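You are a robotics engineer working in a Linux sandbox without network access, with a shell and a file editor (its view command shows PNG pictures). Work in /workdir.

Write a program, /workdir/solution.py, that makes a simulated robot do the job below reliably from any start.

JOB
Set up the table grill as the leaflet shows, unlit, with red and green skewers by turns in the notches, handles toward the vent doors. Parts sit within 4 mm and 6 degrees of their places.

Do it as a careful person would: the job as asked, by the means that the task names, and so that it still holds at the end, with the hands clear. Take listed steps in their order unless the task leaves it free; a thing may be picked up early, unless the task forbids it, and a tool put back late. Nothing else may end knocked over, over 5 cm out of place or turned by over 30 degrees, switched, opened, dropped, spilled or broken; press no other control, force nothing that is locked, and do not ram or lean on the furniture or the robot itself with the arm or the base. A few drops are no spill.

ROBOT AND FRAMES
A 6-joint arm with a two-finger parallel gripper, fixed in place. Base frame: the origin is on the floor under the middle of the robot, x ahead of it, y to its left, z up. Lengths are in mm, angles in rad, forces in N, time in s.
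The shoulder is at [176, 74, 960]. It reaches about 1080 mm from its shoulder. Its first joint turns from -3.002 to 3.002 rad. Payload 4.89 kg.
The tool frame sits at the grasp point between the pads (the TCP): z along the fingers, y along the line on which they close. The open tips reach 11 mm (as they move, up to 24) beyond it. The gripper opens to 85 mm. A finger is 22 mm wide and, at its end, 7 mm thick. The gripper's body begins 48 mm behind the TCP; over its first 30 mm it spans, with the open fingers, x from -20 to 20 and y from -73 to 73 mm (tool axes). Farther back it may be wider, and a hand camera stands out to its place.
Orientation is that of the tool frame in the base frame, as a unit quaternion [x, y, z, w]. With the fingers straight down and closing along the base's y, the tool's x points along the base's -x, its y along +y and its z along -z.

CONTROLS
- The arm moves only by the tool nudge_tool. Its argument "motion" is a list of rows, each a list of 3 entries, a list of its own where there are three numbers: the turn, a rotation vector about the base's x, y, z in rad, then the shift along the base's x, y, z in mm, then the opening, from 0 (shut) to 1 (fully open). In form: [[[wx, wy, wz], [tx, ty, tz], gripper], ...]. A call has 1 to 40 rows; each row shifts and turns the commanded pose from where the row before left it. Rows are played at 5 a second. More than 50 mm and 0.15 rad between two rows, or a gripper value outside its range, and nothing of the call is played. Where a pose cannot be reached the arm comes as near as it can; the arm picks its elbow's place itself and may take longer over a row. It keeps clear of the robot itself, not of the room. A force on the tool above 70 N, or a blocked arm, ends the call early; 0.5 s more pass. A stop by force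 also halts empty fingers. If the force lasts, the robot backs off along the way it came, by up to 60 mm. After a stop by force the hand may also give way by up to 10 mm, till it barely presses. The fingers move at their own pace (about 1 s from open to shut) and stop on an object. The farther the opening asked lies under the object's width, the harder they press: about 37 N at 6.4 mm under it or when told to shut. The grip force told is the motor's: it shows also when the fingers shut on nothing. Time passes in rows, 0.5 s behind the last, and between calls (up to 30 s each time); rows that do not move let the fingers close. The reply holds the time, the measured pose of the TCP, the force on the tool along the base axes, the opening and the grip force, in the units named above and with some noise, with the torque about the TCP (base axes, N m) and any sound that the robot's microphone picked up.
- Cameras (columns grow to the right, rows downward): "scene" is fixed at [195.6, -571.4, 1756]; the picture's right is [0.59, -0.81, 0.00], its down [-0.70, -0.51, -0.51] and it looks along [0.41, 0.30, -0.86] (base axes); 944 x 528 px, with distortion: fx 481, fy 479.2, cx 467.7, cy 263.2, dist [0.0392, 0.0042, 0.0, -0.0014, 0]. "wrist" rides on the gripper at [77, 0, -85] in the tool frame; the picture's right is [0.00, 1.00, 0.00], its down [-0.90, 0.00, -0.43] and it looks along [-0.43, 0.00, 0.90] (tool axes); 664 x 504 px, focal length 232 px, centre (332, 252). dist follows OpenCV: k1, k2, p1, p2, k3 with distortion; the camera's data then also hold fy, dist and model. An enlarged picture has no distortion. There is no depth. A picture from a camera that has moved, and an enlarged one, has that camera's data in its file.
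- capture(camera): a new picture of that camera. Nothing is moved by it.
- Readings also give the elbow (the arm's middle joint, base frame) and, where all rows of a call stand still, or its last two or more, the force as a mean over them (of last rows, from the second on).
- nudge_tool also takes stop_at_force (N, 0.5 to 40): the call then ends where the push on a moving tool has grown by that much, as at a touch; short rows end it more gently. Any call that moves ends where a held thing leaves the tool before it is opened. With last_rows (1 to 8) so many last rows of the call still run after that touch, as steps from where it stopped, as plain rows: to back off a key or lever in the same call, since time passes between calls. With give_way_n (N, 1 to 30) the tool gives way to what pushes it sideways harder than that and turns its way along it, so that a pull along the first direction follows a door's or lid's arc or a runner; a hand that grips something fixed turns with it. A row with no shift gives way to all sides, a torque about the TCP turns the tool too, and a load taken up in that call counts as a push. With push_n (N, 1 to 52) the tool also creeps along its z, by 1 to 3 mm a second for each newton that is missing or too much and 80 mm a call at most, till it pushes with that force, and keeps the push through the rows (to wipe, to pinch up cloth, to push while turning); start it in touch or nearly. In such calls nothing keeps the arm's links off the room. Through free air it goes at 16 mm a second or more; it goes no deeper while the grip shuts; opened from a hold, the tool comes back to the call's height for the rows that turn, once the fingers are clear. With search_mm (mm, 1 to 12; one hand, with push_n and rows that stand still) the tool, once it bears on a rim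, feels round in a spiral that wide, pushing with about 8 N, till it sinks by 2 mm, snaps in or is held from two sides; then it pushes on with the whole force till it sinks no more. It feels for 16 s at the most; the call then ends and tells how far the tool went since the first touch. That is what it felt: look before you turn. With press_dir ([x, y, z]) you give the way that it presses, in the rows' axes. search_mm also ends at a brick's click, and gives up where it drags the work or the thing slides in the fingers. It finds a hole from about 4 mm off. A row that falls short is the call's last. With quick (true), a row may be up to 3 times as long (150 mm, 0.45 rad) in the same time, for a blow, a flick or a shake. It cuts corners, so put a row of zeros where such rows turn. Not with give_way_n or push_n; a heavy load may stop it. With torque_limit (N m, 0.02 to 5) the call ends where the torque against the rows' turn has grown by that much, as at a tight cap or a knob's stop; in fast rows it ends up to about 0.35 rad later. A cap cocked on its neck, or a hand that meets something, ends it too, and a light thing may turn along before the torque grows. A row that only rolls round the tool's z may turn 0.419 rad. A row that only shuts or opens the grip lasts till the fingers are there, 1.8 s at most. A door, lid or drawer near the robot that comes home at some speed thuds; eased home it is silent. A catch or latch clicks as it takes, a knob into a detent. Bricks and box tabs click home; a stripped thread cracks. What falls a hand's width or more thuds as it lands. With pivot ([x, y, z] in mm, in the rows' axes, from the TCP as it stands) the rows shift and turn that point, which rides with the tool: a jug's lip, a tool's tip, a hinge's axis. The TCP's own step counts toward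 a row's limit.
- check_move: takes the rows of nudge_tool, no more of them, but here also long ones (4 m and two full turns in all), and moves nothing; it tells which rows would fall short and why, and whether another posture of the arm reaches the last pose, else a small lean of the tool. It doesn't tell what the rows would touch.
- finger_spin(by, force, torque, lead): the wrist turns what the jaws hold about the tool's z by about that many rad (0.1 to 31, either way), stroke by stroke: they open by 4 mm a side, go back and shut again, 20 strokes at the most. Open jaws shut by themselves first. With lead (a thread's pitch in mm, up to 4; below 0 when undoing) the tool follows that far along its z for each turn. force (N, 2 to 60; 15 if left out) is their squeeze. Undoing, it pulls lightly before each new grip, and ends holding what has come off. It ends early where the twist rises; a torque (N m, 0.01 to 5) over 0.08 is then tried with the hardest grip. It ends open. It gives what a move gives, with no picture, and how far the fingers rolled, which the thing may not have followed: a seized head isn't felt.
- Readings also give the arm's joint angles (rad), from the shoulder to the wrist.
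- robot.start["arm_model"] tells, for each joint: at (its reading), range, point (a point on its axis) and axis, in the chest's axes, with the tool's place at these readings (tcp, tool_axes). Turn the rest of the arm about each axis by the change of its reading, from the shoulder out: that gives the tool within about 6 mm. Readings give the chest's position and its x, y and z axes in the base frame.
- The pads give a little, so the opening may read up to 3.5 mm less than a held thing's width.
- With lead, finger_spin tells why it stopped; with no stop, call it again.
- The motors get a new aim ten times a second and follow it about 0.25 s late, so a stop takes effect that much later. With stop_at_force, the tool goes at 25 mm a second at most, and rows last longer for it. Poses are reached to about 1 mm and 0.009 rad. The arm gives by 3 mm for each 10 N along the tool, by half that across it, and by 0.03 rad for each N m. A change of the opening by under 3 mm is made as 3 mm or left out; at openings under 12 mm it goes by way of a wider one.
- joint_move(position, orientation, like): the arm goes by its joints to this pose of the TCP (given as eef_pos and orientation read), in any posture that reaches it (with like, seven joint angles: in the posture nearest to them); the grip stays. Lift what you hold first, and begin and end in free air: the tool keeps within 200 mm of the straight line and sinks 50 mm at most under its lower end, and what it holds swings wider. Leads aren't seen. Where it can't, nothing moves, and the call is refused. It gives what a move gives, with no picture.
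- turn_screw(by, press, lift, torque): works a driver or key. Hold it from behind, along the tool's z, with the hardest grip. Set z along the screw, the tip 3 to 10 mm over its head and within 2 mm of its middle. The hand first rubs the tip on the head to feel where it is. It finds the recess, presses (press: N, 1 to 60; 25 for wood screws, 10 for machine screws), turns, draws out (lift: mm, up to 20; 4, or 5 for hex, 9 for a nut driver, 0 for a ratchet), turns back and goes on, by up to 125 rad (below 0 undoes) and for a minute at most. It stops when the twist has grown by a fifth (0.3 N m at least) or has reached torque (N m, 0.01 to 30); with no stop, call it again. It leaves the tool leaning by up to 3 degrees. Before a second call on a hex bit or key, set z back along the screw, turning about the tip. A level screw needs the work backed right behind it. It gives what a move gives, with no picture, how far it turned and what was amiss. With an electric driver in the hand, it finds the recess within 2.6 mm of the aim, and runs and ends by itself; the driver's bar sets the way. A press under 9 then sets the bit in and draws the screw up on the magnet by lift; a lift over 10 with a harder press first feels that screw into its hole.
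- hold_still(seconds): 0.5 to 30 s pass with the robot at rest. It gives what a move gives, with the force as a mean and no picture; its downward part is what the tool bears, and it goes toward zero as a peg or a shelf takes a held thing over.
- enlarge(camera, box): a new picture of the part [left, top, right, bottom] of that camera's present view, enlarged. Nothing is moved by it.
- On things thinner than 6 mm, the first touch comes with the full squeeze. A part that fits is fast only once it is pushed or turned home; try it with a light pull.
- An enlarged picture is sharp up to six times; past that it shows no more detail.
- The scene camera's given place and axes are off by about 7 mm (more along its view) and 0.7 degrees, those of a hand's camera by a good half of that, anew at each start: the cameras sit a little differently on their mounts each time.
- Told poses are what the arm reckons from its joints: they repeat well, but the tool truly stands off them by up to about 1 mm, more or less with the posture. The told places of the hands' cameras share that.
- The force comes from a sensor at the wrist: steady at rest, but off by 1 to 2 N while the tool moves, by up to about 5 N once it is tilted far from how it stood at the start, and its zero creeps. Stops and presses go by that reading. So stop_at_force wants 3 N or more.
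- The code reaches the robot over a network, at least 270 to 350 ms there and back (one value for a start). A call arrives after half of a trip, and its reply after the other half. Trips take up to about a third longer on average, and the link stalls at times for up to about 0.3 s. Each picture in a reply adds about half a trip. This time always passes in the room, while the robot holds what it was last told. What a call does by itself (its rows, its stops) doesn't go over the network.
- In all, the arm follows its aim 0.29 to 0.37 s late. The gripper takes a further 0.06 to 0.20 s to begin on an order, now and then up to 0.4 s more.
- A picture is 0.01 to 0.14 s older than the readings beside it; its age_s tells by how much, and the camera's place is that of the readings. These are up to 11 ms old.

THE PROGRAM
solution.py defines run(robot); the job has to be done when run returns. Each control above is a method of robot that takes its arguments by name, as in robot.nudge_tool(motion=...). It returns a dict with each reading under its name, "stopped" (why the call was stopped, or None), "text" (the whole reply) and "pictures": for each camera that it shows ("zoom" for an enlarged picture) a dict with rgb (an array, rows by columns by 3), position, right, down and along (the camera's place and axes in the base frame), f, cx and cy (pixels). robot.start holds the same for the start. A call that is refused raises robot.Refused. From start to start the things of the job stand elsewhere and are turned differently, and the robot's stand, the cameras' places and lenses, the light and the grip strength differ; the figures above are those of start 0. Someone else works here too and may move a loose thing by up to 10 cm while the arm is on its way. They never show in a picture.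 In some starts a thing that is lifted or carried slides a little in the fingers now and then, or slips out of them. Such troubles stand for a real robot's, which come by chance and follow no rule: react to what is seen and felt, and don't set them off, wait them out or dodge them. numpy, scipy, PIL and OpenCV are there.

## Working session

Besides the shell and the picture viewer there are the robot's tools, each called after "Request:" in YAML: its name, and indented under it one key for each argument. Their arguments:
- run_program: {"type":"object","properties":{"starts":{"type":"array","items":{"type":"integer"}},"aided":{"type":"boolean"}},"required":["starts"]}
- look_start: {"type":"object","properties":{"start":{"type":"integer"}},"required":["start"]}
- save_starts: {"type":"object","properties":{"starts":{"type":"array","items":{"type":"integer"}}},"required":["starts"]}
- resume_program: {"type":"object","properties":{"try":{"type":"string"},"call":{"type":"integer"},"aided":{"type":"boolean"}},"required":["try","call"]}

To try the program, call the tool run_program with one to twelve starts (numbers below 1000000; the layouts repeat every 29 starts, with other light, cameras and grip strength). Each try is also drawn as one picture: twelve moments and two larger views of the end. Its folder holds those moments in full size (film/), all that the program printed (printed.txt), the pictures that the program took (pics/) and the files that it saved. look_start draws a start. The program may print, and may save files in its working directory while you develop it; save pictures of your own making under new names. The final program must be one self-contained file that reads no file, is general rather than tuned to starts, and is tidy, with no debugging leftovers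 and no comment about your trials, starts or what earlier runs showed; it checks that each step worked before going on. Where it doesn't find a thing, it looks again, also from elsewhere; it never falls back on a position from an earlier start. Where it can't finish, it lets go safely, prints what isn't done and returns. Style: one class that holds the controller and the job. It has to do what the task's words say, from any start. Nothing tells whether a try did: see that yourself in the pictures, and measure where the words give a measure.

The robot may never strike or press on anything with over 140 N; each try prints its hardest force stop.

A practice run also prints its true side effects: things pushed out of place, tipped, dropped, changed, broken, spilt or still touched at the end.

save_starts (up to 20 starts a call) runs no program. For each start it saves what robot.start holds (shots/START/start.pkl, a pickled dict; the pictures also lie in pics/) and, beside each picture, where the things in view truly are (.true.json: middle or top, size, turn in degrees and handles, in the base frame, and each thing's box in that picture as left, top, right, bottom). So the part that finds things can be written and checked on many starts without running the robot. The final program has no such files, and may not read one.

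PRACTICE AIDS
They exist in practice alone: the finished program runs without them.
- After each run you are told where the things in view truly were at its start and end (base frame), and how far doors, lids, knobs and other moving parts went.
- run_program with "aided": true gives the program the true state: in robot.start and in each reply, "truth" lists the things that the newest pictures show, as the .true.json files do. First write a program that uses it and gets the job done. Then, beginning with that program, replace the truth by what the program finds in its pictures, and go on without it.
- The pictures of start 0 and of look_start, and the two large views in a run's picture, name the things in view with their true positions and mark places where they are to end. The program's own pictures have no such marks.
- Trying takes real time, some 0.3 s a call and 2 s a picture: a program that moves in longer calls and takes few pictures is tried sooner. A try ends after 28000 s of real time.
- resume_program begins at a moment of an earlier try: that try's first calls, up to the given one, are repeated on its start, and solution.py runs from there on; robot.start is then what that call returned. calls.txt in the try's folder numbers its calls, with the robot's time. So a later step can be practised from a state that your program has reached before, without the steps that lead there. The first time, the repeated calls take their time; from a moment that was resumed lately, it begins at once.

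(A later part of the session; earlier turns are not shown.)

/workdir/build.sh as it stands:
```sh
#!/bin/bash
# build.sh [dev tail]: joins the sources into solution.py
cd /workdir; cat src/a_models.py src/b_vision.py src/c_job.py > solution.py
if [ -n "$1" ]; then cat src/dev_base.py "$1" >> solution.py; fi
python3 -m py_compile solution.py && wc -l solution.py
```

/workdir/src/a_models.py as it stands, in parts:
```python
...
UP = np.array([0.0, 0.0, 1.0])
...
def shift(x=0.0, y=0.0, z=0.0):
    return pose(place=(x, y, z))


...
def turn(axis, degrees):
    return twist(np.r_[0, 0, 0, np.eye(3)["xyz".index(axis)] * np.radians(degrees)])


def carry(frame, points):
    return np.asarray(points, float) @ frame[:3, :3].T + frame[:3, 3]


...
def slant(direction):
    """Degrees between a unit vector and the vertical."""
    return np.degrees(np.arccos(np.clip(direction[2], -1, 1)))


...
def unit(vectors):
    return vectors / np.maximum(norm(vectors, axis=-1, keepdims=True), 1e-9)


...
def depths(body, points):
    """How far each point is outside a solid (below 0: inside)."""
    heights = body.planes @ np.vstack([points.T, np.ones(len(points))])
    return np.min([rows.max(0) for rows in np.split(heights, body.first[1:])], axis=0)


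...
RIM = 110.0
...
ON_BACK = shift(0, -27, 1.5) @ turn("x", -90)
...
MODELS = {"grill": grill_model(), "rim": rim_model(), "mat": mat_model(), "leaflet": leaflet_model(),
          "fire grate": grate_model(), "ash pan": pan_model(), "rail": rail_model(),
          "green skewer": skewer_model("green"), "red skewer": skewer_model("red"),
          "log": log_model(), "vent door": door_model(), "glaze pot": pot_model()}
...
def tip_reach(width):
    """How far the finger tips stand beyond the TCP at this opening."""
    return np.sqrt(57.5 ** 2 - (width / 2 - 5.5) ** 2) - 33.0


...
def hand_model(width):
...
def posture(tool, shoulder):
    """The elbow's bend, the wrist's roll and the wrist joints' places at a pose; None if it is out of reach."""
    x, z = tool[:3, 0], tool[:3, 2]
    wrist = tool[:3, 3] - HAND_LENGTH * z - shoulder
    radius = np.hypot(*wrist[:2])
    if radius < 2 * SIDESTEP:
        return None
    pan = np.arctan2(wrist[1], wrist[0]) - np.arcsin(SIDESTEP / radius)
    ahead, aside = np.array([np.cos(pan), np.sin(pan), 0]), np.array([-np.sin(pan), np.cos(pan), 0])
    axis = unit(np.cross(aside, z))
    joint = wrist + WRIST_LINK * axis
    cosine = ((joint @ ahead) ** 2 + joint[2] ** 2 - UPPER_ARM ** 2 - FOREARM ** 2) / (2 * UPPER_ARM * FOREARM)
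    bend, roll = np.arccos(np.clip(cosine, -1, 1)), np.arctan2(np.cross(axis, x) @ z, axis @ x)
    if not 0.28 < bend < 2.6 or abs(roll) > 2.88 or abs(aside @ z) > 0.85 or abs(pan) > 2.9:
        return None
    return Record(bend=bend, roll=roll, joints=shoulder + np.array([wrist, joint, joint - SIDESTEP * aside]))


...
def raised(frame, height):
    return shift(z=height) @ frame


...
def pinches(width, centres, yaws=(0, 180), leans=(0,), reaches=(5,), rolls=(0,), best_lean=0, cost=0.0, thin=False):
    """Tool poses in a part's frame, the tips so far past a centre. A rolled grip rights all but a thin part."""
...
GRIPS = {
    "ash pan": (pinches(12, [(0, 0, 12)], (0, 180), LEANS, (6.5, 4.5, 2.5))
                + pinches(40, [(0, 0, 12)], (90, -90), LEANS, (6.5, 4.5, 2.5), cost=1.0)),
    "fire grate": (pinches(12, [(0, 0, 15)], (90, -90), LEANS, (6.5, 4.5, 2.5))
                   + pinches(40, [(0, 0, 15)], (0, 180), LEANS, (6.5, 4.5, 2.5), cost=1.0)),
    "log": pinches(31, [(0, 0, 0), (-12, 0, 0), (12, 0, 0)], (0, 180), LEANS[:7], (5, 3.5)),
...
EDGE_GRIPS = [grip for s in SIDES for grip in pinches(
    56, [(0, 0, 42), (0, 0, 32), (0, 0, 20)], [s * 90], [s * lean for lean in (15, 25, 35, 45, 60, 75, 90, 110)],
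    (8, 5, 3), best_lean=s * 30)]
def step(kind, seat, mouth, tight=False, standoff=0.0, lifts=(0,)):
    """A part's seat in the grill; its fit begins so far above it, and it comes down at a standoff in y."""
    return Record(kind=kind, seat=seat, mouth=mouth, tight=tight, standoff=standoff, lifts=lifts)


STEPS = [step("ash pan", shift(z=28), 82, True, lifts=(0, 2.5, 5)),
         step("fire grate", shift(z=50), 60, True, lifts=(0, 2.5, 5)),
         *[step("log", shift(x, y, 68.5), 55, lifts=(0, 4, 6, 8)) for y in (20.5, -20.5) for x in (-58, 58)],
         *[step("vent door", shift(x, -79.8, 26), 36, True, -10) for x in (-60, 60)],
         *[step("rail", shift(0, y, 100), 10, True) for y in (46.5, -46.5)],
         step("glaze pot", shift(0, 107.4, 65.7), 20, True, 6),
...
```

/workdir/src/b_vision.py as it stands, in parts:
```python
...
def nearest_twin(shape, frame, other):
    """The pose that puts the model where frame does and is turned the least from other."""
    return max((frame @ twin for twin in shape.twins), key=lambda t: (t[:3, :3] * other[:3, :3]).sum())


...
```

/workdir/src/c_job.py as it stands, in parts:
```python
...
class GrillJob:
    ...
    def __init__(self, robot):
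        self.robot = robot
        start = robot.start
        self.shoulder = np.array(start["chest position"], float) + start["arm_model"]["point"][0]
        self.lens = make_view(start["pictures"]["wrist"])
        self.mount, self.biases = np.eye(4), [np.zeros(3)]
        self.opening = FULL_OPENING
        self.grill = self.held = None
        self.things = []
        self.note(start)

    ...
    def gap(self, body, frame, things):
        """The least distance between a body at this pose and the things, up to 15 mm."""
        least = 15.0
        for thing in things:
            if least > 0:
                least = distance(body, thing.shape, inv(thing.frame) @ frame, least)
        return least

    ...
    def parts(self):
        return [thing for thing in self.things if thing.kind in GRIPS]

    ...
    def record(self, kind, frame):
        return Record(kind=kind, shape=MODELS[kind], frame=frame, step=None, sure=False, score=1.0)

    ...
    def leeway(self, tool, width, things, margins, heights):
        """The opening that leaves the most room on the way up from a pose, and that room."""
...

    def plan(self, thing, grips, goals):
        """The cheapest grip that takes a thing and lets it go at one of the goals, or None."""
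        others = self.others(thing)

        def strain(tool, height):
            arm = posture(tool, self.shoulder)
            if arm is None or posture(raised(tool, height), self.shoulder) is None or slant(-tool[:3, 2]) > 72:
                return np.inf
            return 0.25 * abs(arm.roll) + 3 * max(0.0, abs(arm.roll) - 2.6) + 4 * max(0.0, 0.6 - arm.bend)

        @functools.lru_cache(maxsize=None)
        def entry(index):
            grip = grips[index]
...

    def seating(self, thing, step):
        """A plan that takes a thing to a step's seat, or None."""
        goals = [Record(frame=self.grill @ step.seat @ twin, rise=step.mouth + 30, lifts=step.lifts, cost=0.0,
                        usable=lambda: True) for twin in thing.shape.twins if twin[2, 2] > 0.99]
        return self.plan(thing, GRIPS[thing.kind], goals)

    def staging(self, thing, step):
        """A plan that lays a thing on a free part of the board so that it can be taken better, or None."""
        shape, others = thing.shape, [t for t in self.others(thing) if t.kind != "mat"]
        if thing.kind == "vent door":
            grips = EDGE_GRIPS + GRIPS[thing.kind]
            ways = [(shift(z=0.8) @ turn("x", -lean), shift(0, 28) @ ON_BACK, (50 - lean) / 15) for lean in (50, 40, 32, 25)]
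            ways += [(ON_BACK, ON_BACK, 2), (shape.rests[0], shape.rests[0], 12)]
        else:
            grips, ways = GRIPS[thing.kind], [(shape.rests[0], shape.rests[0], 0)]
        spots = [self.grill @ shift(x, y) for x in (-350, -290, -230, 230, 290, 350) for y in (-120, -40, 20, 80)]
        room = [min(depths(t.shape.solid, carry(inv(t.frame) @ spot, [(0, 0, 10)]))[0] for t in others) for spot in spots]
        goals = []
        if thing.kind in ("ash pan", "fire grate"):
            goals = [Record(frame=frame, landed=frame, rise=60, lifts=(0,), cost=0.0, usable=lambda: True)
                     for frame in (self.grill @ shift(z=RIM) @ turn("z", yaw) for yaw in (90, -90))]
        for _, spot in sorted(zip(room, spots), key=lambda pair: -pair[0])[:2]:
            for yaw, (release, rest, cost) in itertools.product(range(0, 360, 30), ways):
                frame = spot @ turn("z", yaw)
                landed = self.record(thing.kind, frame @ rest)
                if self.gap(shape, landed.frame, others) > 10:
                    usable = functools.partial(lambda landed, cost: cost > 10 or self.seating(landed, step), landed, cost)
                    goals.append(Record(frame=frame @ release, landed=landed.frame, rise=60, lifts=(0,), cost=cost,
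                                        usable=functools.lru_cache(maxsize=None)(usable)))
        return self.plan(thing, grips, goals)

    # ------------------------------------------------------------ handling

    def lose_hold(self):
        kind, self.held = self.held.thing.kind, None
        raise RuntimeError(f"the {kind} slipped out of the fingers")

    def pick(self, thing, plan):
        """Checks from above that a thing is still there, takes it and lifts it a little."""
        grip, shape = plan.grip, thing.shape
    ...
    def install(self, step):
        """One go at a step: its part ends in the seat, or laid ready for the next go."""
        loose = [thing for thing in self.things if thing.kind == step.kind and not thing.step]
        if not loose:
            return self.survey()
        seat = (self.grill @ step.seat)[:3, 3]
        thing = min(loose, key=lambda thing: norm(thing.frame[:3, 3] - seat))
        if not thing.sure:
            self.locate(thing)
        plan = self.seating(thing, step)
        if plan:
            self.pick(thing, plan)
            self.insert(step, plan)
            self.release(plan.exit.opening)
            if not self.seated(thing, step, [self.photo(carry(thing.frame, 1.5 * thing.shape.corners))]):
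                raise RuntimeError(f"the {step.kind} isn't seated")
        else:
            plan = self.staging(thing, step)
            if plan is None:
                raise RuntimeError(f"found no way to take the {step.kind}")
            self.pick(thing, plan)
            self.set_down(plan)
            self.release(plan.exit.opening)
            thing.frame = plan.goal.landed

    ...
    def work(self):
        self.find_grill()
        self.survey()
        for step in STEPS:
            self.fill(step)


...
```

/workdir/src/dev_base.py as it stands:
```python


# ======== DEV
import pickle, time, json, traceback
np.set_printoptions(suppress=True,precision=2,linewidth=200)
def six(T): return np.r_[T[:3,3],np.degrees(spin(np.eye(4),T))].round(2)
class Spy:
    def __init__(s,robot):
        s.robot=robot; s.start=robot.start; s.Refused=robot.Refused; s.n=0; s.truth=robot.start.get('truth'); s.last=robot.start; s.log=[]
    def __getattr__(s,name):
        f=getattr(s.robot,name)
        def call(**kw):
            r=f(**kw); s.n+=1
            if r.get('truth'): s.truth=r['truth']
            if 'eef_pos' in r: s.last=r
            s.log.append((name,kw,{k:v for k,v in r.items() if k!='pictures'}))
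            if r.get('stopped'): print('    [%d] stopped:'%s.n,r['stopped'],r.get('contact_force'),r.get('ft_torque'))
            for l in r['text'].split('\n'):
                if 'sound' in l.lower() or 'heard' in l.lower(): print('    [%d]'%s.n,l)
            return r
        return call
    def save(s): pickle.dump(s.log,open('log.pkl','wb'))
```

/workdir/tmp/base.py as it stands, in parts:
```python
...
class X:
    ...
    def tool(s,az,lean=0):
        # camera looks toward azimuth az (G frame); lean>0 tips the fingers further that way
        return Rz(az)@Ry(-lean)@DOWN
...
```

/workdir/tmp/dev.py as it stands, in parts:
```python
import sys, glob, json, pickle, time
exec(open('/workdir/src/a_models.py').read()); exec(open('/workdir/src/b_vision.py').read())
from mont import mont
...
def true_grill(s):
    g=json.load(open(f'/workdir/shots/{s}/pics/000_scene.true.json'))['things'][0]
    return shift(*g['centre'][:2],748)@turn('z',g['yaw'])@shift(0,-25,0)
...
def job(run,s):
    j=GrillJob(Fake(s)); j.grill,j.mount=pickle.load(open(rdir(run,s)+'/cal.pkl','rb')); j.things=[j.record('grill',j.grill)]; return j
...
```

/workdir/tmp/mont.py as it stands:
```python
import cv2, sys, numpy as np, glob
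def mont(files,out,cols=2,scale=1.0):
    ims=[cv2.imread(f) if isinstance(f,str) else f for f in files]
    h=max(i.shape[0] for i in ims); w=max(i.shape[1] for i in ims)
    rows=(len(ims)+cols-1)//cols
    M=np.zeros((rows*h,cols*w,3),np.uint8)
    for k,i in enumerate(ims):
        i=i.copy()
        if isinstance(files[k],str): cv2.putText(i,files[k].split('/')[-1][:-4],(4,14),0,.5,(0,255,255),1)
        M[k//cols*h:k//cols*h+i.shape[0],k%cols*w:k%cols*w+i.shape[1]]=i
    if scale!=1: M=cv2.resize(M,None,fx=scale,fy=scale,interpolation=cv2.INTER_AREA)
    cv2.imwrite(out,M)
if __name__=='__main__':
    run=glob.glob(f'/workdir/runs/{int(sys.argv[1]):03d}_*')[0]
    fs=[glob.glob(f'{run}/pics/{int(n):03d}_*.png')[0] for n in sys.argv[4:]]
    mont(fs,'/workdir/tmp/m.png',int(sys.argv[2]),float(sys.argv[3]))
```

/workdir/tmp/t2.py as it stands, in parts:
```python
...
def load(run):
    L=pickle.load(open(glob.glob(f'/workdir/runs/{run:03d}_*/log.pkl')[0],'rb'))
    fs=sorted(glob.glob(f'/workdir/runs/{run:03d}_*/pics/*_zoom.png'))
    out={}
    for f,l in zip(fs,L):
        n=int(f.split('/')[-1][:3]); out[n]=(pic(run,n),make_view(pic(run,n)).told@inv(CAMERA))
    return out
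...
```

```bash
cd /workdir/tmp; export OMP_NUM_THREADS=1 OPENBLAS_NUM_THREADS=1; (python3 t12.py 2 4 6 7 > o1.txt &  python3 t12.py 10 16 18 > o2.txt; wait); cat o1.txt o2.txt | grep -v "log c[56]\| c[12]\.[0-9] w8.7\|pot c[12]\|grate c[12]"
cat > e2.py <<'E'
LOG=open('dev.txt','w')
def say(*a): print(*a,file=LOG,flush=True)
class Dev(GrillJob):
    def G(s,T): return six(inv(s.grill)@T)
    def tag(s): return f"[{s.robot.n} t{s.robot.last.get('clock',0):.0f}]"
    def find_grill(s):
        super().find_grill(); pickle.dump((s.grill,s.mount),open('cal.pkl','wb'))
    def snap(s):
        pickle.dump(dict(n=s.robot.n,grill=s.grill,mount=s.mount,biases=s.biases,opening=s.opening,things=[(t.kind,t.frame,STEPS.index(t.step) if False else next((i for i,q in enumerate(STEPS) if q is t.step),None),t.sure) for t in s.things]),open(f'snap{s.robot.n:04d}.pkl','wb'))
    def install(s,step):
        s.snap(); say(s.tag(),'INSTALL',step.kind,six(step.seat)[:2])
        try: return super().install(step)
        except RuntimeError as e: say(s.tag(),'   SETBACK',e); raise
    def take_stock(s,views):
        super().take_stock(views); say(s.tag(),' stock',' '.join(f"{t.kind[:5]}:{t.score:.2f}" for t in s.parts() if not t.step))
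    def locate(s,thing):
        try: super().locate(thing)
        finally: say(s.tag(),' locate',s.G(thing.frame),round(thing.score,2))
    def pick(s,thing,p):
        a=thing.frame@p.grip.taken; b=p.goal.frame@p.grip.held; f=thing.frame
        say(s.tag(),f" plan c{p.cost:.1f} w{p.grip.width} lean {slant(-a[:3,2]):.0f}/{slant(-b[:3,2]):.0f} roll {posture(a,s.shoulder).roll:.1f}/{posture(b,s.shoulder).roll:.1f} in {p.entry.room:.1f} out {p.exit.room:.1f}@{p.exit.opening:.0f} lift {p.lift} at",s.G(f)[:3])
        super().pick(thing,p); say(s.tag(),' picked; shift',six(inv(f)@thing.frame),'width',s.width)
    def fit(s,thing,views,starts,spread,axes=None):
        r=super().fit(thing,views,starts,spread,axes); s.lastscore=r[1]; return r
    def regard(s,seat=None):
        h=s.held.frame; r=super().regard(seat); pads=shift(z=tip_reach(s.held.width)-6)
        say(s.tag(),' regard',round(s.lastscore,2),'slide',six(inv(pads)@s.held.frame@inv(h)@pads),'grill',s.G(r)[[0,1,2,5]]); return r
    def lower(s,*legs,**k):
        a=s.tool; r=super().lower(*legs,**k)
        if r or s.held: say(s.tag(),' lower',r,round(sum(l[0] for l in legs),1),'went',(s.grill[:3,:3].T@(s.tool[:3,3]-a[:3,3])).round(1),'F',s.force,*(['thing',s.G(s.tool@s.held.frame)] if s.held else []))
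        return r
    def seated(s,thing,step,views):
        r=super().seated(thing,step,views); seat=s.grill@step.seat
        say(s.tag(),' seated',r,round(thing.score,2),six(inv(seat)@nearest_twin(thing.shape,thing.frame,seat))); return r
def run(robot):
    robot=Spy(robot); j=Dev(robot)
    try: j.work()
    except Exception: traceback.print_exc()
    robot.save()
E
cd ..; python3 - <<'E'
s=open('src/dev_base.py').read()
s=s.replace("print('    [%d] stopped:'%s.n,r['stopped'],","say('    [%d] stopped:'%s.n,r['stopped'][:110],").replace("print('    [%d]'%s.n,l)","say('    [%d]'%s.n,l)")
open('src/dev_base.py','w').write(s)
E
./build.sh tmp/e2.py
```

```text
== 2 unsure ['ash pan', 'vent door', 'vent door']
   ash pan c3.0 w40 lean 2/0 roll 1.1/-0.0 in 6.9 out 5.0@50 lift 0 0.6
   vent door c2.5 w16 lean 29/28 roll 0.6/0.1 in 3.7 out 5.0@26 lift 0 0.1
   stage vent door c8.6 w56 lean 31/60 roll -2.7/-1.1 in 1.6 out 5.0@66 lift 0 door 25 1.8
   vent door c2.6 w16 lean 62/28 roll -0.9/-0.1 in 3.7 out 5.0@26 lift 0 0.1
   rail c4.9 w12 lean 14/0 roll 1.6/1.6 in 4.6 out 3.8@22 lift 0 1.5
   rail c3.1 w12 lean 0/0 roll 1.6/1.6 in 7.0 out 3.8@22 lift 0 0.4
   red skewer c5.6 w8.7 lean 20/20 roll -0.4/-0.0 in 2.2 out 5.0@19 lift 0 1.2
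== 4 unsure ['vent door', 'vent door']
   ash pan c6.2 w12 lean 10/10 roll -0.0/-1.4 in 7.0 out 1.7@22 lift 5 0.2
   stage vent door c4.1 w56 lean 55/55 roll -0.9/1.4 in 5.4 out 4.8@66 lift 0 door 40 2.2
   vent door c2.9 w16 lean 55/35 roll -1.7/0.4 in 4.2 out 5.0@26 lift 0 0.1
   stage vent door c3.9 w56 lean 47/57 roll 0.8/-2.6 in 6.8 out 5.0@66 lift 0 door 32 2.0
   vent door c3.1 w16 lean 55/35 roll -2.5/0.2 in 4.2 out 5.0@26 lift 0 0.1
   rail c4.5 w12 lean 14/0 roll -1.2/-1.3 in 6.2 out 3.8@22 lift 0 0.7
   rail c3.0 w12 lean 0/0 roll -1.2/-1.3 in 7.0 out 3.8@22 lift 0 0.3
   red skewer c5.6 w8.7 lean 20/20 roll -0.2/0.3 in 2.2 out 5.0@19 lift 0 0.8
== 6 unsure ['vent door', 'vent door']
   ash pan c6.6 w12 lean 10/10 roll 0.4/-1.6 in 7.0 out 1.7@22 lift 5 0.3
   stage vent door c3.2 w56 lean 47/55 roll -0.6/1.0 in 7.0 out 5.0@66 lift 0 door 40 1.7
   vent door c2.9 w16 lean 62/28 roll -2.2/0.1 in 3.7 out 5.0@26 lift 0 0.1
   stage vent door c15.7 w56 lean 15/28 roll -0.6/-0.0 in 7.0 out 5.0@66 lift 0 door 62 0.5
   stage vent door c14.5 w56 lean 17/17 roll -0.0/-0.0 in 7.0 out 5.0@66 lift 0 door 62 0.6
   stage vent door c14.5 w56 lean 17/17 roll -0.0/-0.0 in 7.0 out 5.0@66 lift 0 door 62 0.6
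   stage vent door c14.5 w56 lean 17/17 roll -0.0/-0.0 in 7.0 out 5.0@66 lift 0 door 62 0.6
   rail c4.5 w12 lean 14/0 roll -1.5/-1.6 in 6.8 out 3.8@22 lift 0 0.8
   rail c3.1 w12 lean 0/0 roll 1.4/-1.5 in 7.0 out 3.8@22 lift 0 0.3
   red skewer c5.6 w8.7 lean 20/20 roll -0.4/0.0 in 2.2 out 5.0@19 lift 0 0.9
== 7 unsure ['vent door', 'vent door', 'glaze pot']
   stage ash pan c3.3 w12 lean 30/30 roll 0.0/0.0 in 6.3 out 5.0@22 lift 0 door 0 0.2
   ash pan c3.1 w40 lean 0/0 roll -1.5/0.0 in 7.0 out 5.0@50 lift 0 0.5
   stage vent door c3.5 w56 lean 36/65 roll 1.6/-2.4 in 7.0 out 5.0@66 lift 0 door 40 1.7
   vent door c3.0 w16 lean 62/28 roll -2.3/0.1 in 3.7 out 5.0@26 lift 0 0.1
   stage vent door c17.7 w56 lean 31/2 roll -0.7/-0.0 in 1.6 out 5.0@66 lift 0 door 62 1.3
   stage vent door c14.6 w56 lean 2/2 roll -0.0/-0.0 in 7.0 out 5.0@66 lift 0 door 62 0.4
   stage vent door c14.6 w56 lean 2/2 roll -0.0/-0.0 in 7.0 out 5.0@66 lift 0 door 62 0.4
   stage vent door c14.6 w56 lean 2/2 roll -0.0/-0.0 in 7.0 out 5.0@66 lift 0 door 62 0.4
   rail c4.7 w12 lean 14/0 roll -1.5/-1.5 in 5.2 out 3.8@22 lift 0 0.9
   rail c3.1 w12 lean 0/0 roll -1.5/-1.5 in 7.0 out 3.8@22 lift 0 0.3
   red skewer c5.7 w8.7 lean 20/20 roll -0.4/0.1 in 2.1 out 5.0@19 lift 0 0.8
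   green skewer c4.5 w8.7 lean 13/13 roll 2.9/0.1 in 7.0 out 5.0@19 lift 0 0.1
   green skewer c3.7 w8.7 lean 30/30 roll 2.7/-0.1 in 7.0 out 5.0@19 lift 0 0.1
== 10 unsure ['vent door', 'vent door']
   ash pan c3.1 w40 lean 0/0 roll -1.3/-0.0 in 6.8 out 5.0@50 lift 0 0.7
   vent door c2.6 w16 lean 27/28 roll 0.7/0.1 in 3.7 out 5.0@26 lift 0 0.1
   stage vent door c16.3 w56 lean 25/13 roll -1.2/0.0 in 5.4 out 5.0@66 lift 0 door 62 1.9
   stage vent door c13.9 w56 lean 27/27 roll 0.0/0.0 in 7.0 out 5.0@66 lift 0 door 62 1.8
   stage vent door c13.9 w56 lean 27/27 roll 0.0/0.0 in 7.0 out 5.0@66 lift 0 door 62 1.8
   stage vent door c13.9 w56 lean 27/27 roll 0.0/0.0 in 7.0 out 5.0@66 lift 0 door 62 1.8
   rail c4.9 w12 lean 14/0 roll 1.6/1.6 in 4.5 out 3.8@22 lift 0 1.5
   rail c3.1 w12 lean 0/0 roll 1.6/1.6 in 7.0 out 3.8@22 lift 0 0.3
   red skewer c5.6 w8.7 lean 20/20 roll -0.6/0.0 in 2.2 out 5.0@19 lift 0 0.9
== 16 unsure ['vent door', 'vent door']
   ash pan c3.7 w40 lean 20/20 roll -0.2/0.1 in 6.3 out 5.0@50 lift 0 0.1
   vent door c2.5 w16 lean 28/28 roll 0.5/0.2 in 3.7 out 5.0@26 lift 0 0.1
   stage vent door c3.2 w56 lean 35/55 roll 0.6/1.0 in 7.0 out 5.0@66 lift 0 door 40 1.6
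   vent door c2.9 w16 lean 62/28 roll -2.2/-0.0 in 3.7 out 5.0@26 lift 0 0.1
   rail c5.2 w12 lean 14/0 roll -1.6/-1.5 in 4.5 out 3.8@22 lift 0 1.5
   rail c3.1 w12 lean 0/0 roll 1.6/-1.5 in 7.0 out 3.8@22 lift 0 0.3
   red skewer c4.3 w8.7 lean 14/14 roll -0.3/0.1 in 3.2 out 5.0@19 lift 0 1.3
== 18 unsure ['vent door', 'vent door', 'glaze pot']
   stage ash pan c3.4 w12 lean 30/30 roll 0.4/-0.0 in 6.3 out 5.0@22 lift 0 door 0 0.6
   ash pan c3.1 w40 lean 0/0 roll 1.6/-0.0 in 7.0 out 5.0@50 lift 0 0.4
   stage vent door c4.3 w56 lean 47/65 roll -0.7/-2.4 in 3.0 out 5.0@66 lift 0 door 40 1.6
   vent door c3.0 w16 lean 55/35 roll -2.2/0.1 in 4.2 out 5.0@26 lift 0 0.1
   stage vent door c14.5 w56 lean 49/17 roll 1.2/-0.1 in 7.0 out 5.0@66 lift 0 door 62 2.0
   stage vent door c13.9 w56 lean 27/27 roll -0.1/-0.1 in 7.0 out 5.0@66 lift 0 door 62 8.4
   stage vent door c13.9 w56 lean 27/27 roll -0.1/-0.1 in 7.0 out 5.0@66 lift 0 door 62 8.4
   stage vent door c13.9 w56 lean 27/27 roll -0.1/-0.1 in 7.0 out 5.0@66 lift 0 door 62 8.1
   rail c4.7 w12 lean 14/0 roll 1.5/1.6 in 5.6 out 3.8@22 lift 0 0.9
   rail c3.1 w12 lean 0/0 roll 1.5/1.6 in 7.0 out 3.8@22 lift 0 0.3
   red skewer c5.6 w8.7 lean 20/20 roll -0.4/-0.0 in 2.2 out 5.0@19 lift 0 0.8
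1336 solution.py
```

```bash
cd /workdir; python3 - <<'E'
s=open('src/c_job.py').read()
s=s.replace('''    def plan(self, thing, grips, goals):
        """The cheapest grip that takes a thing and lets it go at one of the goals, or None."""
        others = self.others(thing)

''','''    def plan(self, thing, grips, goals, others):
        """The cheapest grip that takes a thing and lets it go at one of the goals, or None."""
''')
s=s.replace("def seating(self, thing, step):","def seating(self, thing, step, others):").replace("self.plan(thing, GRIPS[thing.kind], goals)","self.plan(thing, GRIPS[thing.kind], goals, others)")
s=s.replace("def staging(self, thing, step):","def staging(self, thing, step, others):").replace('''shape, others = thing.shape, [t for t in self.others(thing) if t.kind != "mat"]''','''shape, standing = thing.shape, [other for other in others if other.kind != "mat"]''')
s=s.replace("[(0, 0, 10)]))[0] for t in others)","[(0, 0, 10)]))[0] for t in standing)").replace("self.gap(shape, landed.frame, others) > 10","self.gap(shape, raised(landed.frame, 12), others) > 10")
s=s.replace("self.seating(landed, step)","self.seating(landed, step, others)").replace("self.plan(thing, grips, goals)","self.plan(thing, grips, goals, others)")
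s=s.replace("plan = self.seating(thing, step)","plan = self.seating(thing, step, self.others(thing))").replace("plan = self.staging(thing, step)","plan = self.staging(thing, step, self.others(thing))")
open('src/c_job.py','w').write(s)
E
cd tmp; sed -i 's/(th,st)/(th,st,j.others(th))/' t12.py; export OMP_NUM_THREADS=1 OPENBLAS_NUM_THREADS=1; (python3 t12.py 6 7 > o1.txt &  python3 t12.py 10 18 > o2.txt; wait); cat o1.txt o2.txt | grep "==\|vent"; cd ..; ./build.sh tmp/e2.py
```

```text
== 6 unsure ['vent door', 'vent door']
   stage vent door c3.2 w56 lean 47/55 roll -0.6/1.0 in 7.0 out 5.0@66 lift 0 door 40 2.0
   vent door c2.9 w16 lean 62/28 roll -2.2/0.1 in 3.7 out 5.0@26 lift 0 0.1
   stage vent door c15.7 w56 lean 15/28 roll -0.6/-0.0 in 7.0 out 5.0@66 lift 0 door 62 0.5
   stage vent door c14.5 w56 lean 17/17 roll -0.0/-0.0 in 7.0 out 5.0@66 lift 0 door 62 0.7
   stage vent door c14.5 w56 lean 17/17 roll -0.0/-0.0 in 7.0 out 5.0@66 lift 0 door 62 0.7
   stage vent door c14.5 w56 lean 17/17 roll -0.0/-0.0 in 7.0 out 5.0@66 lift 0 door 62 0.7
== 7 unsure ['vent door', 'vent door', 'glaze pot']
   stage vent door c3.5 w56 lean 36/65 roll 1.6/-2.4 in 7.0 out 5.0@66 lift 0 door 40 1.8
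   vent door c3.0 w16 lean 62/28 roll -2.3/0.1 in 3.7 out 5.0@26 lift 0 0.1
   stage vent door c17.7 w56 lean 31/2 roll -0.7/-0.0 in 1.6 out 5.0@66 lift 0 door 62 1.3
   stage vent door c14.6 w56 lean 2/2 roll -0.0/-0.0 in 7.0 out 5.0@66 lift 0 door 62 0.4
   stage vent door c14.6 w56 lean 2/2 roll -0.0/-0.0 in 7.0 out 5.0@66 lift 0 door 62 0.4
   stage vent door c14.6 w56 lean 2/2 roll -0.0/-0.0 in 7.0 out 5.0@66 lift 0 door 62 0.4
== 10 unsure ['vent door', 'vent door']
   vent door c2.6 w16 lean 27/28 roll 0.7/0.1 in 3.7 out 5.0@26 lift 0 0.1
   stage vent door c16.3 w56 lean 25/13 roll -1.2/0.0 in 5.4 out 5.0@66 lift 0 door 62 1.9
   stage vent door c13.9 w56 lean 27/27 roll 0.0/0.0 in 7.0 out 5.0@66 lift 0 door 62 1.8
   stage vent door c13.9 w56 lean 27/27 roll 0.0/0.0 in 7.0 out 5.0@66 lift 0 door 62 1.8
   stage vent door c13.9 w56 lean 27/27 roll 0.0/0.0 in 7.0 out 5.0@66 lift 0 door 62 1.8
== 18 unsure ['vent door', 'vent door', 'glaze pot']
   stage vent door c4.3 w56 lean 47/65 roll -0.7/-2.4 in 3.0 out 5.0@66 lift 0 door 40 1.6
   vent door c3.0 w16 lean 55/35 roll -2.2/0.1 in 4.2 out 5.0@26 lift 0 0.1
   stage vent door c14.5 w56 lean 49/17 roll 1.2/-0.1 in 7.0 out 5.0@66 lift 0 door 62 2.0
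   stage vent door c13.9 w56 lean 27/27 roll -0.1/-0.1 in 7.0 out 5.0@66 lift 0 door 62 10.7
   stage vent door c13.9 w56 lean 27/27 roll -0.1/-0.1 in 7.0 out 5.0@66 lift 0 door 62 10.6
   stage vent door c13.9 w56 lean 27/27 roll -0.1/-0.1 in 7.0 out 5.0@66 lift 0 door 62 10.6
1334 solution.py
```

```bash
cd /workdir/tmp; cat > t13.py <<'E'
exec(open('dev.py').read().replace("exec(open('/workdir/src/a_models.py').read())","exec(open('/workdir/src/a_models.py').read().replace('bend < 2.6','bend < 3.1'))"))
for s in range(19):
    st=pickle.load(open(f'/workdir/shots/{s}/start.pkl','rb')); sh=np.array(st['chest position'])+st['arm_model']['point'][0]; G=true_grill(s)
    out=[]
    for lean in (0,12,20,28,35):
        g=pinches(16,[(0,-14,45)],[90],[-lean])[0]
        p=[posture(raised(G@shift(60,-89.8,26)@g.held,h),sh) for h in (0,130)]
        out.append('/'.join('-' if q is None else f'{q.bend:.2f}' for q in p))
    print(s,carry(inv(G),sh).round(),out)
print(st['arm_model'])
E
python3 t13.py
```

```text
0 [ 228. -682.  212.] ['1.82/1.67', '1.99/1.86', '2.09/1.97', '2.18/2.08', '2.24/2.16']
1 [ 120. -665.  212.] ['1.94/1.79', '2.11/1.97', '2.21/2.08', '2.30/2.19', '2.36/2.28']
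2 [ 128. -632.  212.] ['2.03/1.87', '2.19/2.05', '2.30/2.16', '2.39/2.27', '2.45/2.36']
3 [ 128. -582.  212.] ['2.17/2.00', '2.33/2.17', '2.43/2.28', '2.52/2.39', '2.59/2.48']
4 [ 307. -594.  212.] ['1.98/1.83', '2.13/1.99', '2.22/2.09', '2.30/2.19', '2.35/2.26']
5 [ 142. -584.  212.] ['2.16/1.99', '2.32/2.16', '2.42/2.27', '2.51/2.38', '2.57/2.47']
6 [ 149. -668.  212.] ['1.91/1.76', '2.08/1.95', '2.19/2.06', '2.27/2.17', '2.34/2.25']
7 [ 163. -737.  212.] ['1.70/1.55', '1.88/1.75', '1.98/1.87', '2.07/1.98', '2.14/2.07']
8 [ 212. -682.  212.] ['1.83/1.69', '2.00/1.87', '2.10/1.98', '2.19/2.09', '2.25/2.17']
9 [ 177. -732.  212.] ['1.70/1.56', '1.88/1.75', '1.99/1.87', '2.08/1.98', '2.14/2.07']
10 [ 127. -532.  212.] ['2.30/2.12', '2.46/2.28', '2.56/2.39', '2.66/2.50', '2.73/2.59']
11 [  89. -681.  212.] ['1.90/1.75', '2.07/1.93', '2.17/2.05', '2.26/2.16', '2.33/2.25']
12 [  77. -632.  212.] ['2.04/1.88', '2.21/2.06', '2.31/2.17', '2.40/2.28', '2.47/2.37']
13 [ 213. -625.  212.] ['2.00/1.84', '2.16/2.02', '2.26/2.13', '2.34/2.23', '2.40/2.31']
14 [  65. -639.  212.] ['2.02/1.87', '2.19/2.04', '2.29/2.16', '2.38/2.27', '2.45/2.35']
15 [ 136. -593.  212.] ['2.13/1.97', '2.30/2.14', '2.40/2.25', '2.49/2.36', '2.55/2.45']
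16 [ 167. -686.  212.] ['1.85/1.71', '2.02/1.89', '2.13/2.01', '2.22/2.11', '2.28/2.20']
17 [ 191. -682.  212.] ['1.85/1.70', '2.02/1.89', '2.12/2.00', '2.21/2.11', '2.27/2.19']
18 [ 114. -782.  212.] ['1.57/1.42', '1.76/1.63', '1.87/1.76', '1.96/1.87', '2.03/1.96']
{'at': [-0.27262, -0.03159, 0.0, 1.69838, 1.66801, 1.57045, -0.27245], 'range': [[-2.96706, 2.96706], [-1.65806, 1.95477], [0.0, 0.0], [0.03491, 2.86234], [-1.15192, 4.76475], [-2.96706, 2.96706], [-3.05433, 3.05433]], 'point': [[60.0, 0.0, 0.0], [97.2, 132.9, 0.0], [97.2, 132.9, 0.0], [49.0, 10.4, 424.8], [424.8, -94.7, 387.2], [458.9, 27.6, 387.2], [555.4, 0.7, 287.3]], 'axis': [[0.0, 0.0, 1.0], [0.2692, 0.9631, 0.0], [0.0, 0.0, 0.0], [0.2692, 0.9631, 0.0], [-0.2692, -0.9631, 0.0], [-0.9631, 0.2692, -0.0012], [0.0012, 0.0, -1.0]], 'slides': [False, False, False, False, False, False, False], 'tcp': [555.5, 0.7, 145.3], 'tool_axes': [[-1.0, 0.0002, -0.0012], [0.0002, 1.0, 0.0], [0.0012, 0.0, -1.0]]}
```

```bash
cd /workdir; python3 - <<'E'
s=open('src/a_models.py').read()
s=s.replace('''    x, z = tool[:3, 0], tool[:3, 2]
''','''    x, y, z = tool[:3, :3].T
''')
s=s.replace("    axis = unit(np.cross(aside, z))\n","    axis = ahead * z[2] - UP * (ahead @ z)\n    axis /= max(np.sqrt(axis @ axis), 1e-9)\n")
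s=s.replace("bend, roll = np.arccos(np.clip(cosine, -1, 1)), np.arctan2(np.cross(axis, x) @ z, axis @ x)","bend, roll = np.arccos(min(max(cosine, -1), 1)), np.arctan2(-axis @ y, axis @ x)")
s=s.replace("0.28 < bend < 2.6 ","0.28 < bend < 2.68 ")
open('src/a_models.py','w').write(s)
s=open('src/c_job.py').read()
s=s.replace("4 * max(0.0, 0.6 - arm.bend)","5 * max(0.0, abs(arm.bend - 1.5) - 0.9)")
s=s.replace("for x in (-350, -290, -230, 230, 290, 350) for y in (-120, -40, 20, 80)]","for x in (-340, -240, 240, 340) for y in (-120, -25, 70)]")
s=s.replace('''        for _, spot in sorted(zip(room, spots), key=lambda pair: -pair[0])[:2]:
''','''        for spot in [spot for spot, free in zip(spots, room) if free > 55]:
''')
open('src/c_job.py','w').write(s)
E
cd tmp;  export OMP_NUM_THREADS=1 OPENBLAS_NUM_THREADS=1; (python3 t12.py 6 7 > o1.txt &  python3 t12.py 10 18 > o2.txt; wait); cat o1.txt o2.txt | grep "==\|vent"; cd ..; ./build.sh tmp/e2.py
```

```text
== 6 unsure ['vent door', 'vent door']
   stage vent door c3.1 w56 lean 47/55 roll -0.6/0.3 in 7.0 out 5.0@66 lift 0 door 40 3.1
   vent door c3.9 w16 lean 32/58 roll -2.7/0.1 in 5.6 out 5.0@26 lift 0 0.1
   stage vent door c15.7 w56 lean 15/28 roll -0.6/-0.0 in 7.0 out 5.0@66 lift 0 door 62 0.9
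   stage vent door c14.6 w56 lean 2/2 roll -0.0/-0.0 in 7.0 out 5.0@66 lift 0 door 62 1.4
   stage vent door c14.6 w56 lean 2/2 roll -0.0/-0.0 in 7.0 out 5.0@66 lift 0 door 62 1.4
   stage vent door c14.6 w56 lean 2/2 roll -0.0/-0.0 in 7.0 out 5.0@66 lift 0 door 62 1.4
== 7 unsure ['vent door', 'vent door', 'glaze pot']
   stage vent door c3.0 w56 lean 36/65 roll 1.6/0.4 in 7.0 out 5.0@66 lift 0 door 40 1.8
   vent door c2.5 w16 lean 62/28 roll 0.4/0.1 in 3.7 out 5.0@26 lift 0 0.1
   stage vent door c8.2 w56 lean 46/70 roll 2.6/0.3 in 1.3 out 5.0@66 lift 0 door 25 1.3
   vent door c2.5 w16 lean 62/28 roll 0.4/-0.1 in 3.7 out 5.0@26 lift 0 0.1
== 10 unsure ['vent door', 'vent door']
   vent door c3.0 w16 lean 20/20 roll 0.7/0.1 in 3.4 out 5.0@26 lift 0 0.1
   stage vent door c7.3 w56 lean 45/70 roll 2.1/0.1 in 1.8 out 5.0@66 lift 0 door 25 2.3
   vent door c3.5 w16 lean 62/28 roll 0.1/-0.2 in 3.7 out 5.0@26 lift 0 0.1
== 18 unsure ['vent door', 'vent door', 'glaze pot']
   stage vent door c3.8 w56 lean 47/65 roll -0.7/0.4 in 3.0 out 5.0@66 lift 0 door 40 2.0
   vent door c2.5 w16 lean 62/28 roll 0.4/0.1 in 3.7 out 5.0@26 lift 0 0.1
   stage vent door c4.1 w56 lean 59/60 roll -1.9/0.2 in 7.0 out 4.9@66 lift 0 door 25 1.7
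   vent door c4.0 w16 lean 48/42 roll -2.9/-0.1 in 4.7 out 5.0@26 lift 0 0.1
1335 solution.py
```

```bash
cd /workdir/tmp; cat > t14.py <<'E'
exec(open('dev.py').read())
s=6; j=job(8,s); j.things=[]
for k,f,u in pickle.load(open(f'stock{s}.pkl','rb')): j.things.append(j.record(k,f))
for st in STEPS[:7]:
    seat=(j.grill@st.seat)[:3,3]
    th=min([t for t in j.things if t.kind==st.kind and not t.step],key=lambda t:norm(t.frame[:3,3]-seat)); th.frame=j.grill@st.seat; th.step=st
st=STEPS[7]; th=[t for t in j.things if t.kind==st.kind and not t.step][0]; O=j.others(th)
for g in GRIPS['vent door'][::3]:
    T=j.grill@st.seat@g.held; print(round(slant(-T[:3,2])),posture(T,j.shoulder) is not None,j.leeway(T,16,O,(5,3,2),(0,12,35)),[(t.kind,round(j.gap(hand_model(26),T,[t]),1)) for t in O if j.gap(hand_model(26),T,[t])<10])
for x in (-340,-240,240,340):
  for y in (-120,-25,70):
    spot=j.grill@shift(x,y); print(x,y,round(min(depths(t.shape.solid, carry(inv(t.frame) @ spot, [(0, 0, 10)]))[0] for t in O if t.kind!='mat')),[int(j.seating(j.record('vent door',spot@turn('z',a)@ON_BACK),st,O) is not None) for a in range(0,360,60)])
E
python3 t14.py
```

```text
12 False namespace(room=0.0, opening=None) [('grill', np.float64(4.5))]
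20 False namespace(room=0.0, opening=None) [('grill', np.float64(5.3))]
28 False namespace(room=0.0, opening=None) [('grill', np.float64(5.3))]
35 False namespace(room=0.0, opening=None) [('grill', np.float64(5.5))]
42 False namespace(room=0.0, opening=None) [('grill', np.float64(5.2))]
50 False namespace(room=0.0, opening=None) [('grill', np.float64(5.3))]
58 False namespace(room=0.0, opening=None) [('grill', np.float64(4.9))]
12 True namespace(room=np.float64(4.470123197300865), opening=26) [('grill', np.float64(4.5))]
20 True namespace(room=5.0, opening=26) [('grill', np.float64(5.3))]
28 True namespace(room=5.0, opening=26) [('grill', np.float64(5.3))]
35 True namespace(room=5.0, opening=26) [('grill', np.float64(5.5))]
42 True namespace(room=5.0, opening=26) [('grill', np.float64(5.3))]
50 True namespace(room=5.0, opening=26) [('grill', np.float64(5.3))]
58 True namespace(room=5.0, opening=26) [('grill', np.float64(5.2))]
-340 -120 133 [1, 1, 0, 0, 0, 1]
-340 -25 186 [0, 0, 1, 1, 1, 1]
-340 70 158 [0, 0, 0, 1, 1, 1]
-240 -120 48 [1, 1, 0, 0, 0, 0]
-240 -25 105 [1, 1, 1, 1, 0, 0]
-240 70 105 [0, 0, 1, 1, 0, 1]
240 -120 65 [1, 0, 1, 1, 1, 1]
240 -25 12 [0, 0, 0, 0, 0, 0]
240 70 7 [0, 0, 0, 0, 0, 0]
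340 -120 65 [1, 1, 1, 1, 1, 1]
340 -25 16 [1, 0, 0, 0, 0, 0]
340 70 10 [0, 0, 0, 0, 0, 0]
```

```bash
cd /workdir; python3 - <<'E'
s=open('src/c_job.py').read()
a=s.index("    def staging(self"); b=s.index("    # ------------------------------------------------------------ handling")
s=s[:a]+'''    def staging(self, thing, step, others):
        """A plan that lays a thing on a free place from which it can be taken better, or None."""
        shape, grips, around = thing.shape, GRIPS[thing.kind], range(0, 360, 30)
        standing = [other for other in others if other.kind != "mat"]
        spots = [self.grill @ shift(x, y) for x in (-340, -240, 240, 340) for y in (-120, -25, 70)]
        spots = [spot for spot in spots if self.gap(MODELS["glaze pot"], spot, standing) > 14]
        goals = []

        def offer(spots, yaws, release, rest, cost, checked=True):
            for spot, yaw in itertools.product(spots, yaws):
                landed = self.record(thing.kind, spot @ turn("z", yaw) @ rest)
                if self.gap(shape, raised(landed.frame, 12), others) > 10:
                    usable = functools.partial(self.seating, landed, step, others) if checked else lambda: True
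                    goals.append(Record(frame=spot @ turn("z", yaw) @ release, landed=landed.frame, rise=60,
                                        lifts=(0,), cost=cost, usable=functools.lru_cache(maxsize=None)(usable)))

        if thing.kind == "vent door":
            grips = EDGE_GRIPS + grips
            for lean in (50, 40, 32, 25):
                offer(spots, around, shift(0, -27, 0.8) @ turn("x", -lean), ON_BACK, (50 - lean) / 15)
            offer(spots, around, ON_BACK, ON_BACK, 2)
            offer(spots, (-30, 0, 30), shape.rests[0], shape.rests[0], 12, checked=False)
        else:
            offer(spots, around, shape.rests[0], shape.rests[0], 0.5)
        if thing.kind in ("ash pan", "fire grate"):
            offer([raised(self.grill, RIM)], (90, -90), np.eye(4), np.eye(4), 0)
        return self.plan(thing, grips, goals, others)

'''+s[b:]
open('src/c_job.py','w').write(s)
E
cd tmp;  export OMP_NUM_THREADS=1 OPENBLAS_NUM_THREADS=1; (python3 t12.py 6 > o1.txt &  python3 t12.py 7 > o2.txt; wait); cat o1.txt o2.txt | grep "==\|vent\|pan"; cd ..; ./build.sh tmp/e2.py
```

```text
== 6 unsure ['vent door', 'vent door']
   ash pan c6.7 w12 lean 10/10 roll 0.4/-1.6 in 7.0 out 1.7@22 lift 5 0.5
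   stage vent door c3.1 w56 lean 47/55 roll -0.6/0.3 in 7.0 out 5.0@66 lift 0 door 40 2.9
   vent door c3.8 w16 lean 40/50 roll -2.8/0.1 in 5.3 out 5.0@26 lift 0 0.1
   stage vent door c16.2 w56 lean 15/28 roll 2.6/-0.0 in 7.0 out 5.0@66 lift 0 door 62 0.8
   stage vent door c2.2 w56 lean 47/65 roll -0.0/-0.0 in 7.0 out 5.0@66 lift 0 door 50 1.3
   vent door c2.4 w16 lean 55/35 roll -0.0/-0.1 in 4.2 out 5.0@26 lift 0 0.1
== 7 unsure ['vent door', 'vent door', 'glaze pot']
   stage ash pan c3.3 w12 lean 30/30 roll 0.0/0.0 in 6.3 out 5.0@22 lift 0 door 0 0.9
   ash pan c3.1 w40 lean 0/0 roll -1.5/0.0 in 7.0 out 5.0@50 lift 0 0.5
   stage vent door c3.0 w56 lean 36/65 roll 1.6/0.2 in 7.0 out 5.0@66 lift 0 door 40 2.3
   vent door c2.4 w16 lean 62/28 roll 0.2/0.1 in 3.7 out 5.0@26 lift 0 0.1
   stage vent door c8.2 w56 lean 46/70 roll 2.6/0.1 in 1.3 out 5.0@66 lift 0 door 25 1.4
   vent door c2.4 w16 lean 62/28 roll 0.2/-0.1 in 3.7 out 5.0@26 lift 0 0.1
1338 solution.py
```

Request:
run_program:
  starts: [10,16]
  aided: true

```text
start 10: the program ran to its end; ended at 611 s after 259 calls; force stops 0; side effects: none; picture: runs/009_start10/film.png
truly, at the start (base frame, mm): table grill middle [544.0, -304.0, 803.0], turned -135.0 degrees; ash pan middle [854.0, -65.0, 759.0], turned 151.0 degrees; fire grate middle [714.0, -134.0, 759.0], turned -45.0 degrees; glaze pot middle [573.0, -42.0, 774.0], turned -135.0 degrees; charcoal log middle [290.0, -332.0, 761.0], turned 175.0 degrees; charcoal log middle [245.0, -378.0, 761.0], turned 175.0 degrees; charcoal log middle [199.0, -423.0, 761.0], turned 175.0 degrees; charcoal log middle [154.0, -468.0, 761.0], turned 175.0 degrees; vent door middle [748.0, 110.0, 753.0], turned 157.0 degrees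; vent door middle [626.0, 32.0, 775.0], turned -135.0 degrees; notched rail middle [408.0, -168.0, 759.0], turned -135.0 degrees; notched rail middle [436.0, -196.0, 759.0], turned -135.0 degrees; tuna skewer middle [429.0, -436.0, 758.0], turned -135.0 degrees; leek skewer middle [327.0, -538.0, 758.0], turned -135.0 degrees; tuna skewer middle [395.0, -470.0, 758.0], turned -135.0 degrees; leek skewer middle [293.0, -572.0, 758.0], turned -135.0 degrees
truly, at the end (base frame, mm): table grill middle [544.0, -304.0, 803.0], turned -135.0 degrees; ash pan middle [527.0, -287.0, 787.0], turned 45.0 degrees; fire grate middle [527.0, -286.0, 809.0], turned -135.0 degrees; glaze pot middle [604.0, -363.0, 840.0], turned -154.0 degrees; charcoal log middle [583.0, -261.0, 816.0], turned 159.0 degrees; charcoal log middle [245.0, -378.0, 761.0], turned 130.0 degrees; charcoal log middle [199.0, -423.0, 761.0], turned 130.0 degrees; charcoal log middle [154.0, -468.0, 761.0], turned 130.0 degrees; vent door middle [748.0, 110.0, 753.0], turned 157.0 degrees; vent door middle [505.0, -180.0, 800.0], turned -135.0 degrees; notched rail middle [494.0, -253.0, 859.0], turned -135.0 degrees; notched rail middle [559.0, -320.0, 859.0], turned -135.0 degrees; tuna skewer middle [428.0, -436.0, 758.0], turned -145.0 degrees; leek skewer middle [553.0, -232.0, 864.0], turned -135.0 degrees; tuna skewer middle [395.0, -470.0, 758.0], turned -135.0 degrees; leek skewer middle [498.0, -285.0, 864.0], turned -135.0 degrees
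Setback: the log isn't seated
Setback: found no way to take the log
Setback: found no way to take the log
Setback: found no way to take the log
Setback: found no way to take the log
Setback: found no way to take the log
Setback: found no way to take the log
Setback: found no way to take the log
Setback: found no way to take the log
Setback: found no way to take the log
Setback: found no way to take the log
Setback: found no way to take the log
Setback: found no way to take the log
Setback: found no way to take the log
Setback: found no way to take the log
Setback: found no way to take the log
Setback: found no way to take the log
Setback: found no way to take the log
Setback: found no way to take the log
Setback: found no way to take the log
Setback: the fingers touched something on the way to the vent door
Setback: no way leads there
Setback: no way leads there
Setback: no way leads there
Setback: no way leads there
Setback: no way leads there
Setback: the fingers didn't get the red skewer
Setback: found no way to take the red skewer
Setback: found no way to take the red skewer
Setback: found no way to take the red skewer
Setback: found no way to take the red skewer
Setback: found no way to take the red skewer
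Setback: found no way to take the red skewer
Setback: found no way to take the red skewer
Setback: found no way to take the red skewer
Setback: found no way to take the red skewer
Setback: found no way to take the red skewer
Setback: found no way to take the red skewer
Setback: found no way to take the red skewer
Setback: found no way to take the red skewer
Setback: found no way to take the red skewer

start 16: the program ran to its end; ended at 870 s after 422 calls; force stops 0; side effects: grill skewer2 broken; picture: runs/009_start16/film.png
truly, at the start (base frame, mm): table grill middle [687.0, -374.0, 803.0], turned -134.0 degrees; ash pan middle [1023.0, -96.0, 759.0], turned -94.0 degrees; fire grate middle [855.0, -202.0, 759.0], turned -44.0 degrees; glaze pot middle [687.0, -83.0, 774.0], turned 31.0 degrees; charcoal log middle [433.0, -406.0, 761.0], turned -174.0 degrees; charcoal log middle [388.0, -451.0, 761.0], turned -174.0 degrees; charcoal log middle [344.0, -497.0, 761.0], turned -174.0 degrees; charcoal log middle [299.0, -543.0, 761.0], turned -174.0 degrees; vent door middle [834.0, 84.0, 750.0], turned 42.0 degrees; vent door middle [764.0, -37.0, 775.0], turned -134.0 degrees; notched rail middle [521.0, -258.0, 759.0], turned 46.0 degrees; notched rail middle [558.0, -302.0, 759.0], turned -128.0 degrees; tuna skewer middle [603.0, -550.0, 758.0], turned -132.0 degrees; leek skewer middle [473.0, -611.0, 758.0], turned -134.0 degrees; tuna skewer middle [540.0, -542.0, 758.0], turned -134.0 degrees; leek skewer middle [440.0, -645.0, 758.0], turned -134.0 degrees
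truly, at the end (base frame, mm): table grill middle [687.0, -374.0, 803.0], turned -134.0 degrees; ash pan middle [670.0, -357.0, 787.0], turned -134.0 degrees; fire grate middle [669.0, -357.0, 809.0], turned -134.0 degrees; glaze pot middle [747.0, -433.0, 840.0], turned 10.0 degrees; charcoal log middle [723.0, -328.0, 816.0], turned 134.0 degrees; charcoal log middle [646.0, -414.0, 816.0], turned 134.0 degrees; charcoal log middle [344.0, -497.0, 761.0], turned 133.0 degrees; charcoal log middle [299.0, -543.0, 761.0], turned 133.0 degrees; vent door middle [563.0, -337.0, 800.0], turned -134.0 degrees; vent door middle [647.0, -251.0, 800.0], turned -134.0 degrees; notched rail middle [636.0, -324.0, 859.0], turned -134.0 degrees; notched rail middle [703.0, -389.0, 859.0], turned -134.0 degrees; tuna skewer middle [602.0, -550.0, 758.0], turned -158.0 degrees; leek skewer middle [696.0, -303.0, 864.0], turned -134.0 degrees; tuna skewer middle [718.0, -272.0, 863.0], turned -134.0 degrees; leek skewer middle [641.0, -356.0, 864.0], turned -134.0 degrees
Setback: the log isn't seated
Setback: found no way to take the log
Setback: found no way to take the log
Setback: found no way to take the log
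Setback: found no way to take the log
Setback: found no way to take the log
Setback: found no way to take the log
Setback: found no way to take the log
Setback: found no way to take the log
Setback: found no way to take the log
Setback: found no way to take the log
Setback: found no way to take the log
Setback: found no way to take the log
Setback: found no way to take the log
Setback: found no way to take the log
Setback: the glaze pot slipped out of the fingers
Setback: the red skewer slipped out of the fingers
Setback: the red skewer isn't seated
Setback: the fingers didn't get the red skewer
Setback: found no way to take the red skewer
Setback: found no way to take the red skewer
Setback: found no way to take the red skewer
```

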